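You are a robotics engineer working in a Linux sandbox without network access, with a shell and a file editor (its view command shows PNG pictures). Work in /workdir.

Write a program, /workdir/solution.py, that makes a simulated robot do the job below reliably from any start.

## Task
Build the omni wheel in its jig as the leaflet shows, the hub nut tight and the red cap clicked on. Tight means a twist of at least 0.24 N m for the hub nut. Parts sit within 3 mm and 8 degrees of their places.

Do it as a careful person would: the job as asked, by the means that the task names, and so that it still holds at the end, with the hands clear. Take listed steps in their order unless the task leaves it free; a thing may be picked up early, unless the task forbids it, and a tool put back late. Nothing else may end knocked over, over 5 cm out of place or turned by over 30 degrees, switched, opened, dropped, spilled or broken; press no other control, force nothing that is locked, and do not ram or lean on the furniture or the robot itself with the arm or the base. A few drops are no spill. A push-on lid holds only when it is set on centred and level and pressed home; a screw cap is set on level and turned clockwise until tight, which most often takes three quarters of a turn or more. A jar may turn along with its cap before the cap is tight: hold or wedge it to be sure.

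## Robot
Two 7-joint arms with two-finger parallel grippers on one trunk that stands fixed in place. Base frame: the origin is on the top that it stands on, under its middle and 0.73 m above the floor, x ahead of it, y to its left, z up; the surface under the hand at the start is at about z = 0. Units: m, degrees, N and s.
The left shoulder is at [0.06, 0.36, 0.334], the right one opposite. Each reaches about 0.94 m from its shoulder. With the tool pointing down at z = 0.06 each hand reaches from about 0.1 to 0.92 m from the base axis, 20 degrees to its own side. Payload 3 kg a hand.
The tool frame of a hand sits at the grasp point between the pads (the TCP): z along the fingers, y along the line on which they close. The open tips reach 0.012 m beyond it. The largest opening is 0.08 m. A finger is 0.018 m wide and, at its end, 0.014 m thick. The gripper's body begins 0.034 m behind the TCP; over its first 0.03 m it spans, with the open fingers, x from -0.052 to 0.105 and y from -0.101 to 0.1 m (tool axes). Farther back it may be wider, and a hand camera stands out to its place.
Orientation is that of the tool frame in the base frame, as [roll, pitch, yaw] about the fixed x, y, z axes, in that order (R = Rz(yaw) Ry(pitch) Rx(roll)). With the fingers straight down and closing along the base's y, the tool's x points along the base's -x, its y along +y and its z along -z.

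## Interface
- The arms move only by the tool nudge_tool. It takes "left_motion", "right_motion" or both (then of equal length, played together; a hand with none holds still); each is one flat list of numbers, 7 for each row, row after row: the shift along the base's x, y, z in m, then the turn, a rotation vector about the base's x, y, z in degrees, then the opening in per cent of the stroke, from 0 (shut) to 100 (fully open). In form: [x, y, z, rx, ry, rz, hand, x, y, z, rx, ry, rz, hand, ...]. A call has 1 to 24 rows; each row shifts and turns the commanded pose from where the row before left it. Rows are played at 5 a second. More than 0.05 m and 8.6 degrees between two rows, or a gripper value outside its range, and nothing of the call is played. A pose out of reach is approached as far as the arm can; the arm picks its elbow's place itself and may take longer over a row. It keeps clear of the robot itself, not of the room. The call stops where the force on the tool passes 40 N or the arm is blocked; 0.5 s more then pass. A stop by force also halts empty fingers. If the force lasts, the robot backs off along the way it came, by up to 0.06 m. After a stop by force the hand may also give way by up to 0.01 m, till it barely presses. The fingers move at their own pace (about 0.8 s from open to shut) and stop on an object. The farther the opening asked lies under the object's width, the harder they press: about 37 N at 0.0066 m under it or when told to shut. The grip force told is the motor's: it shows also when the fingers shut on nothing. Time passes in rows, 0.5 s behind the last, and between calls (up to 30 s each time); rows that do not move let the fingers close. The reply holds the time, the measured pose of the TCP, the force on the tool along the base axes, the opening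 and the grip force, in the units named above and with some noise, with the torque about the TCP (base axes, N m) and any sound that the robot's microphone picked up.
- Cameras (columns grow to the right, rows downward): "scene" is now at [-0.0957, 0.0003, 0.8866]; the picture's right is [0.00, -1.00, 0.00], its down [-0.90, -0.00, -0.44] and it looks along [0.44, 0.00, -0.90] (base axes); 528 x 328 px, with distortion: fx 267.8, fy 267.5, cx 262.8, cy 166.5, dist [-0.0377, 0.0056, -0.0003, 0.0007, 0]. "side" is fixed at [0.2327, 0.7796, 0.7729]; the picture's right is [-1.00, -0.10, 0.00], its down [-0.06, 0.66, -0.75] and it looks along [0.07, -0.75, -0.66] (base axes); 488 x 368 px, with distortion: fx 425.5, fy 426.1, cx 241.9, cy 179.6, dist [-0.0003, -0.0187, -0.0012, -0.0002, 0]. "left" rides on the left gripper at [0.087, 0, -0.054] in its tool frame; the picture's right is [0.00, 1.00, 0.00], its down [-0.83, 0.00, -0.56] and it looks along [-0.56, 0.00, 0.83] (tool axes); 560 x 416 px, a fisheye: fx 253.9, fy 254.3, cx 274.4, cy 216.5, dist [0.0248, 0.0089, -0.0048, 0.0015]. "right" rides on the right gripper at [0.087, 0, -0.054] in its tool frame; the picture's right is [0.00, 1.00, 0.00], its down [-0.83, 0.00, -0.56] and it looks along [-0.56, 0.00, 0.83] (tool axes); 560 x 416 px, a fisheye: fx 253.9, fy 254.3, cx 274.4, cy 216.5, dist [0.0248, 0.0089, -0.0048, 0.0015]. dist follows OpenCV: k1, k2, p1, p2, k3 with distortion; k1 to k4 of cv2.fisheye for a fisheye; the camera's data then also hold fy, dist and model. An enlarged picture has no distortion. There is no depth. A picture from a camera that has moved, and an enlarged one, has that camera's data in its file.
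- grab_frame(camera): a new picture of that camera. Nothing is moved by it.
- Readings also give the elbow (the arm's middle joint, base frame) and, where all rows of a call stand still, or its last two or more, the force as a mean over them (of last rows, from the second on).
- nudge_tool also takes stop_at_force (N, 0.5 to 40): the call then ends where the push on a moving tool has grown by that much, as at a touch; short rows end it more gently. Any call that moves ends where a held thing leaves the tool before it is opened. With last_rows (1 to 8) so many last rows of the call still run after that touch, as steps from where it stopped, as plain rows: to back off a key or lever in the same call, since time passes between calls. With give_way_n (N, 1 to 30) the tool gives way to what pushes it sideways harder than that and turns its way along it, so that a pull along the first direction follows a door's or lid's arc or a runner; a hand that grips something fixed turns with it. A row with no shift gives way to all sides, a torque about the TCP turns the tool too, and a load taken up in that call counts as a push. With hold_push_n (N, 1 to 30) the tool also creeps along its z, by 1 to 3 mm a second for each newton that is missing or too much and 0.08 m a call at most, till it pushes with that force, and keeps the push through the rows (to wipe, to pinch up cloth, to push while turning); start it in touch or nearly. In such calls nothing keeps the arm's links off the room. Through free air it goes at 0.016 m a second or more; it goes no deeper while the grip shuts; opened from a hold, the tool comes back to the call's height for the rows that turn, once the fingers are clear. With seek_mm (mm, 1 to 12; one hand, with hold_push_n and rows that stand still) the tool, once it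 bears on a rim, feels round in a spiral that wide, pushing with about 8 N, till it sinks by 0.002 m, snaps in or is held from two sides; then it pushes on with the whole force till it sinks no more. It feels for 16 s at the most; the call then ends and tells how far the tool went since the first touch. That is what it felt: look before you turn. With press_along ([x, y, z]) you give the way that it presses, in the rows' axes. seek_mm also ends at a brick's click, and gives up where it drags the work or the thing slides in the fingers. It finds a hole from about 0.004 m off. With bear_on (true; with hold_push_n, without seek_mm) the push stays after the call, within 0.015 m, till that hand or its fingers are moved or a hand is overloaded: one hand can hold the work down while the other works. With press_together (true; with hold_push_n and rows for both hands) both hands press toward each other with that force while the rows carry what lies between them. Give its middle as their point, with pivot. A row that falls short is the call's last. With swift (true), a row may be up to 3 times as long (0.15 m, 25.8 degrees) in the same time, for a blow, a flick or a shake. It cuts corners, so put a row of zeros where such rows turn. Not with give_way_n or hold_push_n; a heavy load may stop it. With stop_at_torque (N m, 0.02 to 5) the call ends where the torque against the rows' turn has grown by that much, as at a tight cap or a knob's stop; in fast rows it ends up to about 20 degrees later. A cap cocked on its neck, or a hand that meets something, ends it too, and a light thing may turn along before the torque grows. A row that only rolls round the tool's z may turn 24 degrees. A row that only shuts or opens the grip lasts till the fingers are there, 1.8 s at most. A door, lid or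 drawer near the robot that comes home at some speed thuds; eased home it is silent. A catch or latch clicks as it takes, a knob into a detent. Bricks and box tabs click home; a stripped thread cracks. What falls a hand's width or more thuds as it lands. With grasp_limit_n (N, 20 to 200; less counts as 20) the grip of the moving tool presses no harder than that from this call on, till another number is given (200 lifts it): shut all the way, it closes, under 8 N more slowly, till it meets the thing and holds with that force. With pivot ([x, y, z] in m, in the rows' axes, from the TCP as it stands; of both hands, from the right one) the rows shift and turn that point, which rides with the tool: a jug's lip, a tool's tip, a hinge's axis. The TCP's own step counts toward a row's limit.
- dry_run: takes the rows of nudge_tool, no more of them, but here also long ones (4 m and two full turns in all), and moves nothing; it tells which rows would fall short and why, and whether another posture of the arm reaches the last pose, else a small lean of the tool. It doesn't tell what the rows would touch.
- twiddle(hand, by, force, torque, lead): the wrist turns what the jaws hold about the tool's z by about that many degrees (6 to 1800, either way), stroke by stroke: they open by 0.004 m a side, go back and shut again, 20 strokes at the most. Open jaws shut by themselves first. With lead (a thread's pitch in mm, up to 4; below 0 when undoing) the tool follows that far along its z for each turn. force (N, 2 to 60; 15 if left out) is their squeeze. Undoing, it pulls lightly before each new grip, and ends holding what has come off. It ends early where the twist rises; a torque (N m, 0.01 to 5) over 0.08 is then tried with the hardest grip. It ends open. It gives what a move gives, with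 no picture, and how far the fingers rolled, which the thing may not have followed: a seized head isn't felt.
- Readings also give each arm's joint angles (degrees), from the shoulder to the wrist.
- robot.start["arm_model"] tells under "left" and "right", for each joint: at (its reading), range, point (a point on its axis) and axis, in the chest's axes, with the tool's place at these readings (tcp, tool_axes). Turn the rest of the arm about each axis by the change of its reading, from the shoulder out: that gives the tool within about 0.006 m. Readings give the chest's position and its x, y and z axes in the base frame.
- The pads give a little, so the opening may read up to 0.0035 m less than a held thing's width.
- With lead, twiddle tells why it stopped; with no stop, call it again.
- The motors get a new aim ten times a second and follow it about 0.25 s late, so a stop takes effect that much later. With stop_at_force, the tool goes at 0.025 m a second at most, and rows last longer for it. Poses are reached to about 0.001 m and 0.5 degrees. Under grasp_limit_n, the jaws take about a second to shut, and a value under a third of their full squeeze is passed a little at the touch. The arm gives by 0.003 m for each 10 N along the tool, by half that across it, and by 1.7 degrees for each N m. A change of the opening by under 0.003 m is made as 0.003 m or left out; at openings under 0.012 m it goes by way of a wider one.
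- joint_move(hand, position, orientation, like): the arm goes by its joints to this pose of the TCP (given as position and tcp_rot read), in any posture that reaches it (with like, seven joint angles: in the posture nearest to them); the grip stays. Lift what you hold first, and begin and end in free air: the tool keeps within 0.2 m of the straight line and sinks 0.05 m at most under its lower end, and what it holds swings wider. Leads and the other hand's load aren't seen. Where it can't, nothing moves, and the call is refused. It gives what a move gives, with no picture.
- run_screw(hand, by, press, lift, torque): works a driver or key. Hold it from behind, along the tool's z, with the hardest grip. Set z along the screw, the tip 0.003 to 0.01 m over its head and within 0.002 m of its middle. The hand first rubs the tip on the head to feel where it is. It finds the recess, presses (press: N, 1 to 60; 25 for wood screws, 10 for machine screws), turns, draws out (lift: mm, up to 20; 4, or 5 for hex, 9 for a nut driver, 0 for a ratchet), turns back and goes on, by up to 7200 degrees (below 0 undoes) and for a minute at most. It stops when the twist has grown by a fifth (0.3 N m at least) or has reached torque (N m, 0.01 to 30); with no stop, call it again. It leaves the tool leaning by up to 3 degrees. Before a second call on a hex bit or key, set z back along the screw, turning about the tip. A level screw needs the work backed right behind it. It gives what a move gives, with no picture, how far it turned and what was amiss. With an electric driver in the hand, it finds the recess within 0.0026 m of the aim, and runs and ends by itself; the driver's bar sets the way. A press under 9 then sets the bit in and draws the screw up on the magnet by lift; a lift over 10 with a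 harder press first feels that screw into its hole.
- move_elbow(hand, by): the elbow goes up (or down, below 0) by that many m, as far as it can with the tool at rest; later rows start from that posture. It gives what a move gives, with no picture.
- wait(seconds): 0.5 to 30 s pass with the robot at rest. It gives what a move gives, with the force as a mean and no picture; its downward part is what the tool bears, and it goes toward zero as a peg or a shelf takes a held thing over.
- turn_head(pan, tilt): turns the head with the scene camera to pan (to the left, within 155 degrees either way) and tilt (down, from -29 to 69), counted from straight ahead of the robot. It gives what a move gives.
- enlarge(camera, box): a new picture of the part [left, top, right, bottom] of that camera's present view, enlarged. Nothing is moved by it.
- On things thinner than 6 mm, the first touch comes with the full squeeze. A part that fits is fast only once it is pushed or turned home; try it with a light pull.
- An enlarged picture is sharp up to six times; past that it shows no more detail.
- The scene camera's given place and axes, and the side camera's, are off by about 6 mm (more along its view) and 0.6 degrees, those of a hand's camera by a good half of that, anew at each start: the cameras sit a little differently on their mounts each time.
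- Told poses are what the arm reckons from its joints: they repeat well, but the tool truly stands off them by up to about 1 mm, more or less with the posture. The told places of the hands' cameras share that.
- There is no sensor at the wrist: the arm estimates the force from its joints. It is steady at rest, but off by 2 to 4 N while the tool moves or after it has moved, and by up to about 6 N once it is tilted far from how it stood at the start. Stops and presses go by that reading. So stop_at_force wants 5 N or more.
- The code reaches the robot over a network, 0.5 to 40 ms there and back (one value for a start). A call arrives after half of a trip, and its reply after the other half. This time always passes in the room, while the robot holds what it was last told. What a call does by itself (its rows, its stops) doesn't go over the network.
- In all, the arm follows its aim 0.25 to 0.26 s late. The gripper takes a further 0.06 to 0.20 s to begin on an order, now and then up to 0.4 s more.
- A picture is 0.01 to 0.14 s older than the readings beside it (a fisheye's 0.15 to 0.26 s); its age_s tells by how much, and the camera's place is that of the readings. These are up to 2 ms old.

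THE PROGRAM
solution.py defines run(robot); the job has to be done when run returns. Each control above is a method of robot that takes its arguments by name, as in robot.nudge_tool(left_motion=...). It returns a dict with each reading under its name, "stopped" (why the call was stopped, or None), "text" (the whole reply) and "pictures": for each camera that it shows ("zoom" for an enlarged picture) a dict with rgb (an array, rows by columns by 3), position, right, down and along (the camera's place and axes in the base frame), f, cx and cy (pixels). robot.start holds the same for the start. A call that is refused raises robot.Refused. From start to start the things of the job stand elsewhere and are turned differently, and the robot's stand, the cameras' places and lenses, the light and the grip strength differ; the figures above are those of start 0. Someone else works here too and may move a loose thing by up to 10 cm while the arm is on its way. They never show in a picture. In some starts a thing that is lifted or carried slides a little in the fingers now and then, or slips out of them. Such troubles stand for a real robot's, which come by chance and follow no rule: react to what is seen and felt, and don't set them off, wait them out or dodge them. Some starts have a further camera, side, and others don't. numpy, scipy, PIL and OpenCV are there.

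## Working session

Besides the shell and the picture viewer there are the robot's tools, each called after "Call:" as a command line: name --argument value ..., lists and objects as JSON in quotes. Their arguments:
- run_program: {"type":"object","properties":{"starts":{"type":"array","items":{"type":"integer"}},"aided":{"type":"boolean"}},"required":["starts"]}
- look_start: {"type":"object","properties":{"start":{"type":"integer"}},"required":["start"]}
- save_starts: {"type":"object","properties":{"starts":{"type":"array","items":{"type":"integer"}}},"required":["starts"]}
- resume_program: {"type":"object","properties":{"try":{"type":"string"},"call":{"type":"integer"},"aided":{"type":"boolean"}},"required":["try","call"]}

Start 0 reads:
time: 0.0
left_position: [0.4893, 0.165, 0.3371]
left_tcp_rot: [-180.0, 0.0, -180.0]
left_force: [0.0, 0.0, 0.0]
left_ft_torque: [0.0, 0.0, 0.0]
left_finger_gap: 0.08
left_gripper_force: 0.0
left_joint angles: [17.6, -13.3, 6.4, 132.5, 1.7, 60.7, 23.0]
left_elbow: [0.0642, 0.349, 0.6601]
right_position: [0.4865, -0.2778, 0.2885]
right_tcp_rot: [180.0, 0.1, -180.0]
right_force: [0.0, 0.0, 0.0]
right_ft_torque: [0.0, 0.0, 0.0]
right_finger_gap: 0.08
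right_gripper_force: 0.1
right_joint angles: [6.3, -16.5, 4.6, 143.4, 1.6, 53.0, 9.7]
right_elbow: [0.048, -0.355, 0.6601]
chest position: [0.0002, 0.0001, 0.3341]
chest axes: [[1.0, -0.0004, 0.0], [0.0004, 1.0, 0.0], [0.0, 0.0, 1.0]]
head pan, tilt: [0.3, 64.1]
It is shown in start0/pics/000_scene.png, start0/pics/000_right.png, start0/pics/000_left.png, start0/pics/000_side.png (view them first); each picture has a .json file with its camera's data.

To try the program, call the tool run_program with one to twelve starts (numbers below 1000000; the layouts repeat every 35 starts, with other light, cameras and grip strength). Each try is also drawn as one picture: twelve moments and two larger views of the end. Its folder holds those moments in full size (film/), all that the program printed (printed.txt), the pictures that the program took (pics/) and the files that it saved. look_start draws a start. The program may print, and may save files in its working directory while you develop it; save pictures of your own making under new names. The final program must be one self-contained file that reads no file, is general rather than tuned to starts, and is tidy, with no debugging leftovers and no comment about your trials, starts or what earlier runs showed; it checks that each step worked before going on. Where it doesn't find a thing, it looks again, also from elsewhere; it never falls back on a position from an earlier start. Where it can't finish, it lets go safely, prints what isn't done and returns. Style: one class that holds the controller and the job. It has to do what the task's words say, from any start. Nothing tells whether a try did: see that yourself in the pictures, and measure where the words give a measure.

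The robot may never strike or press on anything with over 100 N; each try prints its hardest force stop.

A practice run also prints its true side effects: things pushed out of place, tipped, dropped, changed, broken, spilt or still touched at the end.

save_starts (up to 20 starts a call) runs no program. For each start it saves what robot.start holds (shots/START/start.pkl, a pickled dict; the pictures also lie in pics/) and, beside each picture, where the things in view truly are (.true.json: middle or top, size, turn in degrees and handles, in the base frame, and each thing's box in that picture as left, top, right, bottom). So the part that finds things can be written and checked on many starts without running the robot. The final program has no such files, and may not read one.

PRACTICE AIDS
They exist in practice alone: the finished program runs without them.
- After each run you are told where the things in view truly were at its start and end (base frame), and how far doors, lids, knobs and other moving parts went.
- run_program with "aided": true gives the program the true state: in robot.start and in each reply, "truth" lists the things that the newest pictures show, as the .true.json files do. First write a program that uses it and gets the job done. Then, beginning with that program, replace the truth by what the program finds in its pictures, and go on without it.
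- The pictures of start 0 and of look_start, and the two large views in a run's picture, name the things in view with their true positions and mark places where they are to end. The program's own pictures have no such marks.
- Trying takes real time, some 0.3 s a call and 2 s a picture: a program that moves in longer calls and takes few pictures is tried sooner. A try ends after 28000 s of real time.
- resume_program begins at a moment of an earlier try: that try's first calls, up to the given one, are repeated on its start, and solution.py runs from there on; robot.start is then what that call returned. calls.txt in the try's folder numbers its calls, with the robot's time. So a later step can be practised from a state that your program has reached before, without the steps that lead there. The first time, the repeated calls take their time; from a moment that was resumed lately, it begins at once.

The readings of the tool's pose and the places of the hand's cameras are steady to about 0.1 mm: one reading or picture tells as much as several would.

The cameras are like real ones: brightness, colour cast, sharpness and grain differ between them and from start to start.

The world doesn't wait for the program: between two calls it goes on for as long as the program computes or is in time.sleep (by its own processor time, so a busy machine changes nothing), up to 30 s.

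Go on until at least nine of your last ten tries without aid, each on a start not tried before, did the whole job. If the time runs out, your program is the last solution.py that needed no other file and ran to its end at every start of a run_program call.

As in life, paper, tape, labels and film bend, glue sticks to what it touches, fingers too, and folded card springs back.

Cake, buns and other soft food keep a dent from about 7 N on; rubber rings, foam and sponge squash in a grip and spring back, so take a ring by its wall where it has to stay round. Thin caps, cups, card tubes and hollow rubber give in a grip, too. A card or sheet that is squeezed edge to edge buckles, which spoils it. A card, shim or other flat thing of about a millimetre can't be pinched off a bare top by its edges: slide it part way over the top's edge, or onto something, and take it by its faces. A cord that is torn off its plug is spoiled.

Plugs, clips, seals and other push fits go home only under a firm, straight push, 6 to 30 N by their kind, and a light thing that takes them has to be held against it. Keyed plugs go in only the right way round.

```bash
cd /workdir; ls -laR . | head -50; for f in start0/pics/*.json; do echo $f; cat $f; echo; done; nproc; free -g; python3 -c "import cv2, scipy, numpy; print(cv2.__version__, scipy.__version__, numpy.__version__)"
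```

```text
.:
total 16
drwxr-xr-x  4 agent agent 4096 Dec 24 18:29 .
drwxr-xr-x 22 root  root  4096 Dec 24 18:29 ..
drwxr-xr-x  2 agent agent 4096 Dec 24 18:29 pics
drwxr-xr-x  3 agent agent 4096 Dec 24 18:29 start0

./pics:
total 8
drwxr-xr-x 2 agent agent 4096 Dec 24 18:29 .
drwxr-xr-x 4 agent agent 4096 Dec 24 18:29 ..

./start0:
total 12
drwxr-xr-x 3 agent agent 4096 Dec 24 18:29 .
drwxr-xr-x 4 agent agent 4096 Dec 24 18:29 ..
drwxr-xr-x 2 agent agent 4096 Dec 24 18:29 pics

./start0/pics:
total 1216
drwxr-xr-x 2 agent agent   4096 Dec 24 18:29 .
drwxr-xr-x 3 agent agent   4096 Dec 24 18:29 ..
-rw-r--r-- 1 agent agent    269 Jan  1  1970 000_left.json
-rw-r--r-- 1 agent agent 335592 Jan  1  1970 000_left.png
-rw-r--r-- 1 agent agent    271 Jan  1  1970 000_right.json
-rw-r--r-- 1 agent agent 349721 Jan  1  1970 000_right.png
-rw-r--r-- 1 agent agent    274 Jan  1  1970 000_scene.json
-rw-r--r-- 1 agent agent 280131 Jan  1  1970 000_scene.png
-rw-r--r-- 1 agent agent    279 Jan  1  1970 000_side.json
-rw-r--r-- 1 agent agent 247322 Jan  1  1970 000_side.png
start0/pics/000_left.json
{"position": [0.4023, 0.1653, 0.392], "right": [0.001, 1.0, 0.0003], "down": [0.8282, -0.001, 0.5605], "along": [0.5605, -0.0003, -0.8282], "f": 253.9, "cx": 274.4, "cy": 216.5, "fy": 254.3, "dist": [0.0248, 0.0089, -0.0048, 0.0015], "model": "fisheye", "age_s": 0.234}
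start0/pics/000_right.json
{"position": [0.3999, -0.2777, 0.3416], "right": [0.0007, 1.0, 0.0002], "down": [0.8272, -0.0008, 0.562], "along": [0.562, -0.0002, -0.8272], "f": 253.9, "cx": 274.4, "cy": 216.5, "fy": 254.3, "dist": [0.0248, 0.0089, -0.0048, 0.0015], "model": "fisheye", "age_s": 0.188}
start0/pics/000_scene.json
{"position": [-0.0957, 0.0003, 0.8866], "right": [0.004, -1.0, 0.0], "down": [-0.8996, -0.0036, -0.4367], "along": [0.4367, 0.0018, -0.8996], "f": 267.8, "cx": 262.8, "cy": 166.5, "fy": 267.5, "dist": [-0.0377, 0.0056, -0.0003, 0.0007, 0], "model": "radial", "age_s": 0.106}
start0/pics/000_side.json
{"position": [0.2327, 0.7796, 0.7729], "right": [-0.9952, -0.0976, 0.0], "down": [-0.0644, 0.6565, -0.7516], "along": [0.0734, -0.748, -0.6597], "f": 425.5, "cx": 241.9, "cy": 179.6, "fy": 426.1, "dist": [-0.0003, -0.0187, -0.0012, -0.0002, 0], "model": "radial", "age_s": 0.086}
2
               total        used        free      shared  buff/cache   available
Mem:               3           0           3           0           0           3
Swap:              0           0           0
4.12.0 1.16.1 2.3.5
```

View /workdir/start0/pics/000_scene.png

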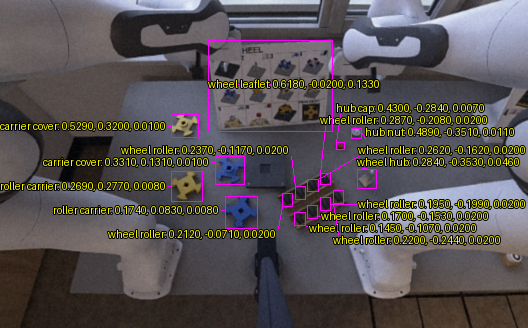

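View /workdir/start0/pics/000_right.png

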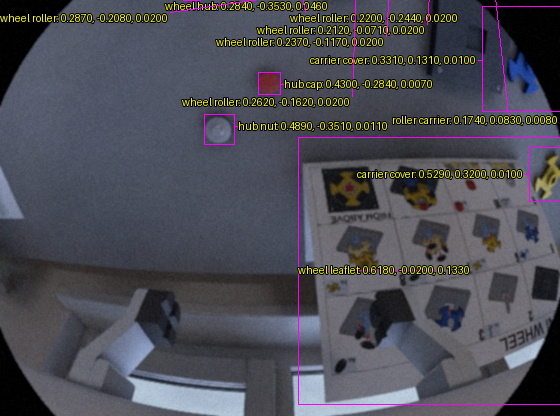

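View /workdir/start0/pics/000_left.png

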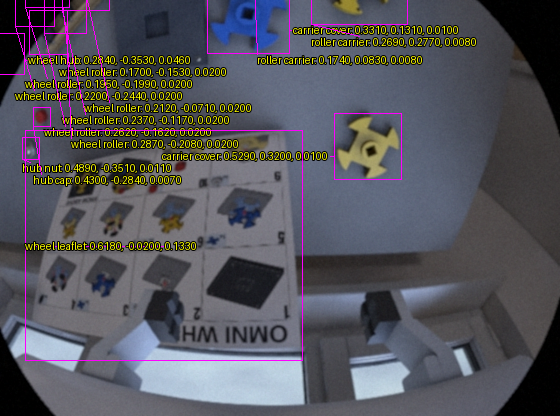

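View /workdir/start0/pics/000_side.png

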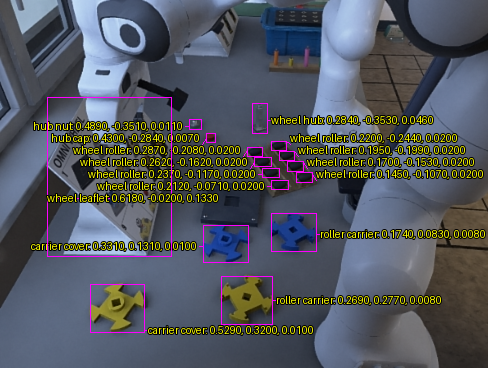

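Call:
save_starts --starts '[0,1,2,3,4,5,6,7,8,9,10,11,12,13,14,15,16,17,18,19]'

```text
shots/0: start.pkl, pics/000_scene.true.json, pics/000_right.true.json, pics/000_left.true.json, pics/000_side.true.json
shots/1: start.pkl, pics/000_scene.true.json, pics/000_right.true.json, pics/000_left.true.json, pics/000_side.true.json
shots/2: start.pkl, pics/000_scene.true.json, pics/000_right.true.json, pics/000_left.true.json, pics/000_side.true.json
shots/3: start.pkl, pics/000_scene.true.json, pics/000_right.true.json, pics/000_left.true.json, pics/000_side.true.json
shots/4: start.pkl, pics/000_scene.true.json, pics/000_right.true.json, pics/000_left.true.json, pics/000_side.true.json
shots/5: start.pkl, pics/000_scene.true.json, pics/000_right.true.json, pics/000_left.true.json, pics/000_side.true.json
shots/6: start.pkl, pics/000_scene.true.json, pics/000_right.true.json, pics/000_left.true.json, pics/000_side.true.json
shots/7: start.pkl, pics/000_scene.true.json, pics/000_right.true.json, pics/000_left.true.json, pics/000_side.true.json
shots/8: start.pkl, pics/000_scene.true.json, pics/000_right.true.json, pics/000_left.true.json, pics/000_side.true.json
shots/9: start.pkl, pics/000_scene.true.json, pics/000_right.true.json, pics/000_left.true.json, pics/000_side.true.json
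shots/10: start.pkl, pics/000_scene.true.json, pics/000_right.true.json, pics/000_left.true.json, pics/000_side.true.json
shots/11: start.pkl, pics/000_scene.true.json, pics/000_right.true.json, pics/000_left.true.json, pics/000_side.true.json
shots/12: start.pkl, pics/000_scene.true.json, pics/000_right.true.json, pics/000_left.true.json, pics/000_side.true.json
shots/13: start.pkl, pics/000_scene.true.json, pics/000_right.true.json, pics/000_left.true.json, pics/000_side.true.json
shots/14: start.pkl, pics/000_scene.true.json, pics/000_right.true.json, pics/000_left.true.json, pics/000_side.true.json
shots/15: start.pkl, pics/000_scene.true.json, pics/000_right.true.json, pics/000_left.true.json, pics/000_side.true.json
shots/16: start.pkl, pics/000_scene.true.json, pics/000_right.true.json, pics/000_left.true.json, pics/000_side.true.json
shots/17: start.pkl, pics/000_scene.true.json, pics/000_right.true.json, pics/000_left.true.json, pics/000_side.true.json
shots/18: start.pkl, pics/000_scene.true.json, pics/000_right.true.json, pics/000_left.true.json, pics/000_side.true.json
shots/19: start.pkl, pics/000_scene.true.json, pics/000_right.true.json, pics/000_left.true.json, pics/000_side.true.json
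```

```bash
cd /workdir; ls -R shots/0; cat shots/0/pics/000_scene.true.json; python3 -c "
import pickle
d=pickle.load(open('shots/0/start.pkl','rb'))
for k,v in d.items():
    if k!='pictures': print(k, v)
for k,v in d['pictures'].items(): print(k, {a:(b if a!='rgb' else b.shape) for a,b in v.items()})
"
```

```text
shots/0:
pics
start.pkl

shots/0/pics:
000_left.json
000_left.png
000_left.true.json
000_right.json
000_right.png
000_right.true.json
000_scene.json
000_scene.png
000_scene.true.json
000_side.json
000_side.png
000_side.true.json
{"time_s": 0.0, "things": [{"name": "wheel hub", "centre": [0.284, -0.353, 0.046], "size": [0.036, 0.036, 0.092], "yaw": -147.0, "tilt": 0, "foot_top_z": [0.0, 0.092], "box": [357, 169, 376, 188]}, {"name": "roller carrier", "centre": [0.174, 0.083, 0.008], "size": [0.098, 0.098, 0.016], "yaw": -142.0, "tilt": 0, "foot_top_z": [0.0, 0.016], "box": [225, 196, 257, 228]}, {"name": "wheel roller", "centre": [0.145, -0.107, 0.02], "size": [0.024, 0.022, 0.049], "yaw": -61.0, "tilt": 90, "foot_top_z": [0.007, 0.033], "box": [294, 212, 305, 225]}, {"name": "wheel roller", "centre": [0.17, -0.153, 0.02], "size": [0.024, 0.022, 0.049], "yaw": -61.0, "tilt": 90, "foot_top_z": [0.007, 0.033], "box": [307, 205, 317, 218]}, {"name": "wheel roller", "centre": [0.195, -0.199, 0.02], "size": [0.024, 0.022, 0.049], "yaw": -61.0, "tilt": 90, "foot_top_z": [0.007, 0.033], "box": [320, 197, 330, 210]}, {"name": "wheel roller", "centre": [0.22, -0.244, 0.02], "size": [0.024, 0.022, 0.049], "yaw": -61.0, "tilt": 90, "foot_top_z": [0.007, 0.033], "box": [333, 190, 343, 203]}, {"name": "carrier cover", "centre": [0.331, 0.131, 0.01], "size": [0.098, 0.098, 0.02], "yaw": -104.0, "tilt": 0, "foot_top_z": [0.0, 0.021], "box": [215, 156, 244, 184]}, {"name":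 "roller carrier", "centre": [0.269, 0.277, 0.008], "size": [0.098, 0.098, 0.016], "yaw": -58.0, "tilt": 0, "foot_top_z": [0.0, 0.016], "box": [171, 171, 202, 201]}, {"name": "wheel roller", "centre": [0.212, -0.071, 0.02], "size": [0.024, 0.022, 0.049], "yaw": -61.0, "tilt": 90, "foot_top_z": [0.007, 0.033], "box": [282, 193, 292, 206]}, {"name": "wheel roller", "centre": [0.237, -0.117, 0.02], "size": [0.024, 0.022, 0.049], "yaw": -61.0, "tilt": 90, "foot_top_z": [0.007, 0.033], "box": [295, 186, 305, 199]}, {"name": "wheel roller", "centre": [0.262, -0.162, 0.02], "size": [0.024, 0.022, 0.049], "yaw": -61.0, "tilt": 90, "foot_top_z": [0.007, 0.033], "box": [307, 179, 318, 191]}, {"name": "wheel roller", "centre": [0.287, -0.208, 0.02], "size": [0.024, 0.022, 0.049], "yaw": -61.0, "tilt": 90, "foot_top_z": [0.007, 0.033], "box": [320, 173, 330, 184]}, {"name": "carrier cover", "centre": [0.529, 0.32, 0.01], "size": [0.098, 0.098, 0.02], "yaw": -109.0, "tilt": 0, "foot_top_z": [0.0, 0.021], "box": [171, 114, 198, 137]}, {"name": "hub nut", "centre": [0.489, -0.351, 0.011], "size": [0.036, 0.036, 0.021], "yaw": -76.0, "tilt": 0, "foot_top_z": [0.0, 0.021], "box": [351, 128, 361, 138]}, {"name": "hub cap", "centre": [0.43, -0.284, 0.007], "size": [0.026, 0.026, 0.014], "yaw": 52.0, "tilt": 0, "foot_top_z": [0.0, 0.014], "box": [336, 142, 344, 149]}, {"name": "wheel leaflet", "centre": [0.618, -0.02, 0.133], "size": [0.42, 0.193, 0.265], "yaw": -85.0, "tilt": 0, "foot_top_z": [0.0, 0.265], "box": [208, 40, 332, 131]}]}stopped None
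text time: 0.0
left_position: [0.4893, 0.165, 0.3371]
left_tcp_rot: [-180.0, 0.0, -180.0]
left_force: [0.0, 0.0, 0.0]
left_ft_torque: [0.0, 0.0, 0.0]
left_finger_gap: 0.08
left_gripper_force: 0.0
left_joint angles: [17.6, -13.3, 6.4, 132.5, 1.7, 60.7, 23.0]
left_elbow: [0.0642, 0.349, 0.6601]
right_position: [0.4865, -0.2778, 0.2885]
right_tcp_rot: [180.0, 0.1, -180.0]
right_force: [0.0, 0.0, 0.0]
right_ft_torque: [0.0, 0.0, 0.0]
right_finger_gap: 0.08
right_gripper_force: 0.1
right_joint angles: [6.3, -16.5, 4.6, 143.4, 1.6, 53.0, 9.7]
right_elbow: [0.048, -0.355, 0.6601]
chest position: [0.0002, 0.0001, 0.3341]
chest axes: [[1.0, -0.0004, 0.0], [0.0004, 1.0, 0.0], [0.0, 0.0, 1.0]]
head pan, tilt: [0.3, 64.1]
time 0.0
left_position [0.4893, 0.165, 0.3371]
left_tcp_rot [-180.0, 0.0, -180.0]
left_force [0.0, 0.0, 0.0]
left_ft_torque [0.0, 0.0, 0.0]
left_finger_gap 0.08
left_gripper_force 0.0
left_joint angles [17.6, -13.3, 6.4, 132.5, 1.7, 60.7, 23.0]
left_elbow [0.0642, 0.349, 0.6601]
right_position [0.4865, -0.2778, 0.2885]
right_tcp_rot [180.0, 0.1, -180.0]
right_force [0.0, 0.0, 0.0]
right_ft_torque [0.0, 0.0, 0.0]
right_finger_gap 0.08
right_gripper_force 0.1
right_joint angles [6.3, -16.5, 4.6, 143.4, 1.6, 53.0, 9.7]
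right_elbow [0.048, -0.355, 0.6601]
chest position [0.0002, 0.0001, 0.3341]
chest axes [[1.0, -0.0004, 0.0], [0.0004, 1.0, 0.0], [0.0, 0.0, 1.0]]
head pan, tilt [0.3, 64.1]
arm_model {'left': {'at': [17.64, -13.3, 6.43, 132.54, 1.7, 60.71, 23.04], 'range': [[-164.0, 164.0], [-99.0, 99.0], [-164.0, 164.0], [6.0, 174.0], [-164.0, 164.0], [-33.0, 179.0], [-209.0, 119.0]], 'point': [[0.06, 0.36, 0.0], [0.06, 0.36, 0.0], [-0.0093, 0.382, 0.3076], [0.064, 0.3491, 0.3264], [0.4082, 0.1998, 0.2103], [0.4082, 0.1998, 0.2103], [0.4891, 0.1653, 0.1033]], 'axis': [[0.0, 0.0, -1.0], [0.303, 0.953, 0.0], [0.2192, -0.0697, -0.9732], [0.4049, 0.914, 0.0257], [-0.8023, 0.3416, 0.4896], [0.3918, 0.9201, -0.0001], [0.0003, -0.0001, 1.0]], 'slides': [False, False, False, False, False, False, False], 'tcp': [0.4891, 0.1653, 0.0033], 'tool_axes': [[-1.0, 0.0004, 0.0003], [0.0004, 1.0, 0.0001], [-0.0003, 0.0001, -1.0]]}, 'right': {'at': [6.27, -16.47, 4.57, 143.39, 1.6, 52.97, 9.66], 'range': [[-164.0, 164.0], [-99.0, 99.0], [-164.0, 164.0], [6.0, 174.0], [-164.0, 164.0], [-33.0, 179.0], [-209.0, 119.0]], 'point': [[0.06, -0.36, 0.0], [0.06, -0.36, 0.0], [-0.0291, -0.3698, 0.3031], [0.0486, -0.3546, 0.3264], [0.3996, -0.2924, 0.1614], [0.3996, -0.2924, 0.1614], [0.4865, -0.2776, 0.0545]], 'axis': [[0.0, 0.0, 1.0], [-0.1092, 0.994, 0.0], [-0.2819, -0.031, 0.959], [-0.1847, 0.9825, -0.0226], [0.7877, 0.1343, -0.6012], [-0.1683, 0.9857, -0.0003], [0.0013, -0.0001, -1.0]], 'slides': [False, False, False, False, False, False, False], 'tcp': [0.4866, -0.2776, -0.0455], 'tool_axes': [[-1.0, -0.0005, -0.0013], [-0.0005, 1.0, -0.0001], [0.0013, -0.0001, -1.0]]}}
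scene {'position': array([-9.570e-02,  3.000e-04,  8.866e-01]), 'right': array([ 0.004, -1.   ,  0.   ]), 'down': array([-0.8996, -0.0036, -0.4367]), 'along': array([ 0.4367,  0.0018, -0.8996]), 'f': 267.8, 'cx': 262.8, 'cy': 166.5, 'fy': 267.5, 'dist': array([-0.0377,  0.0056, -0.0003,  0.0007,  0.    ]), 'model': 'radial', 'age_s': 0.106, 'rgb': (328, 528, 3)}
right {'position': array([ 0.3999, -0.2777,  0.3416]), 'right': array([7.e-04, 1.e+00, 2.e-04]), 'down': array([ 8.272e-01, -8.000e-04,  5.620e-01]), 'along': array([ 5.620e-01, -2.000e-04, -8.272e-01]), 'f': 253.9, 'cx': 274.4, 'cy': 216.5, 'fy': 254.3, 'dist': array([ 0.0248,  0.0089, -0.0048,  0.0015]), 'model': 'fisheye', 'age_s': 0.188, 'rgb': (416, 560, 3)}
left {'position': array([0.4023, 0.1653, 0.392 ]), 'right': array([1.e-03, 1.e+00, 3.e-04]), 'down': array([ 0.8282, -0.001 ,  0.5605]), 'along': array([ 5.605e-01, -3.000e-04, -8.282e-01]), 'f': 253.9, 'cx': 274.4, 'cy': 216.5, 'fy': 254.3, 'dist': array([ 0.0248,  0.0089, -0.0048,  0.0015]), 'model': 'fisheye', 'age_s': 0.234, 'rgb': (416, 560, 3)}
side {'position': array([0.2327, 0.7796, 0.7729]), 'right': array([-0.9952, -0.0976,  0.    ]), 'down': array([-0.0644,  0.6565, -0.7516]), 'along': array([ 0.0734, -0.748 , -0.6597]), 'f': 425.5, 'cx': 241.9, 'cy': 179.6, 'fy': 426.1, 'dist': array([-0.0003, -0.0187, -0.0012, -0.0002,  0.    ]), 'model': 'radial', 'age_s': 0.086, 'rgb': (368, 488, 3)}
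```

Call:
save_starts --starts '[20,21,22,23,24,25,26,27,28,29,30,31,32,33,34]'

```text
shots/20: start.pkl, pics/000_scene.true.json, pics/000_right.true.json, pics/000_left.true.json, pics/000_side.true.json
shots/21: start.pkl, pics/000_scene.true.json, pics/000_right.true.json, pics/000_left.true.json, pics/000_side.true.json
shots/22: start.pkl, pics/000_scene.true.json, pics/000_right.true.json, pics/000_left.true.json, pics/000_side.true.json
shots/23: start.pkl, pics/000_scene.true.json, pics/000_right.true.json, pics/000_left.true.json, pics/000_side.true.json
shots/24: start.pkl, pics/000_scene.true.json, pics/000_right.true.json, pics/000_left.true.json, pics/000_side.true.json
shots/25: start.pkl, pics/000_scene.true.json, pics/000_right.true.json, pics/000_left.true.json, pics/000_side.true.json
shots/26: start.pkl, pics/000_scene.true.json, pics/000_right.true.json, pics/000_left.true.json, pics/000_side.true.json
shots/27: start.pkl, pics/000_scene.true.json, pics/000_right.true.json, pics/000_left.true.json, pics/000_side.true.json
shots/28: start.pkl, pics/000_scene.true.json, pics/000_right.true.json, pics/000_left.true.json, pics/000_side.true.json
shots/29: start.pkl, pics/000_scene.true.json, pics/000_right.true.json, pics/000_left.true.json, pics/000_side.true.json
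shots/30: start.pkl, pics/000_scene.true.json, pics/000_right.true.json, pics/000_left.true.json, pics/000_side.true.json
shots/31: start.pkl, pics/000_scene.true.json, pics/000_right.true.json, pics/000_left.true.json, pics/000_side.true.json
shots/32: start.pkl, pics/000_scene.true.json, pics/000_right.true.json, pics/000_left.true.json, pics/000_side.true.json
shots/33: start.pkl, pics/000_scene.true.json, pics/000_right.true.json, pics/000_left.true.json, pics/000_side.true.json
shots/34: start.pkl, pics/000_scene.true.json, pics/000_right.true.json, pics/000_left.true.json, pics/000_side.true.json
```

```bash
cd /workdir; mkdir -p tmp; cat > tmp/mont.py <<'E'
import pickle, numpy as np, cv2
for k,rng in enumerate([range(0,12),range(12,24),range(24,35)]):
    ims=[]
    for s in rng:
        d=pickle.load(open(f'shots/{s}/start.pkl','rb'))
        im=d['pictures']['scene']['rgb'][:,:,::-1].copy()
        im=cv2.resize(im,(528,328))
        cv2.putText(im,f"{s} {list(d['pictures'])} {d['pictures']['scene']['rgb'].shape}",(5,15),0,0.45,(0,255,0),1)
        ims.append(im)
    while len(ims)<12: ims.append(ims[0]*0)
    cv2.imwrite(f'tmp/m{k}.png',np.vstack([np.hstack(ims[i*3:i*3+3]) for i in range(4)]))
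E
python3 tmp/mont.py
```

```text
(no output)
```

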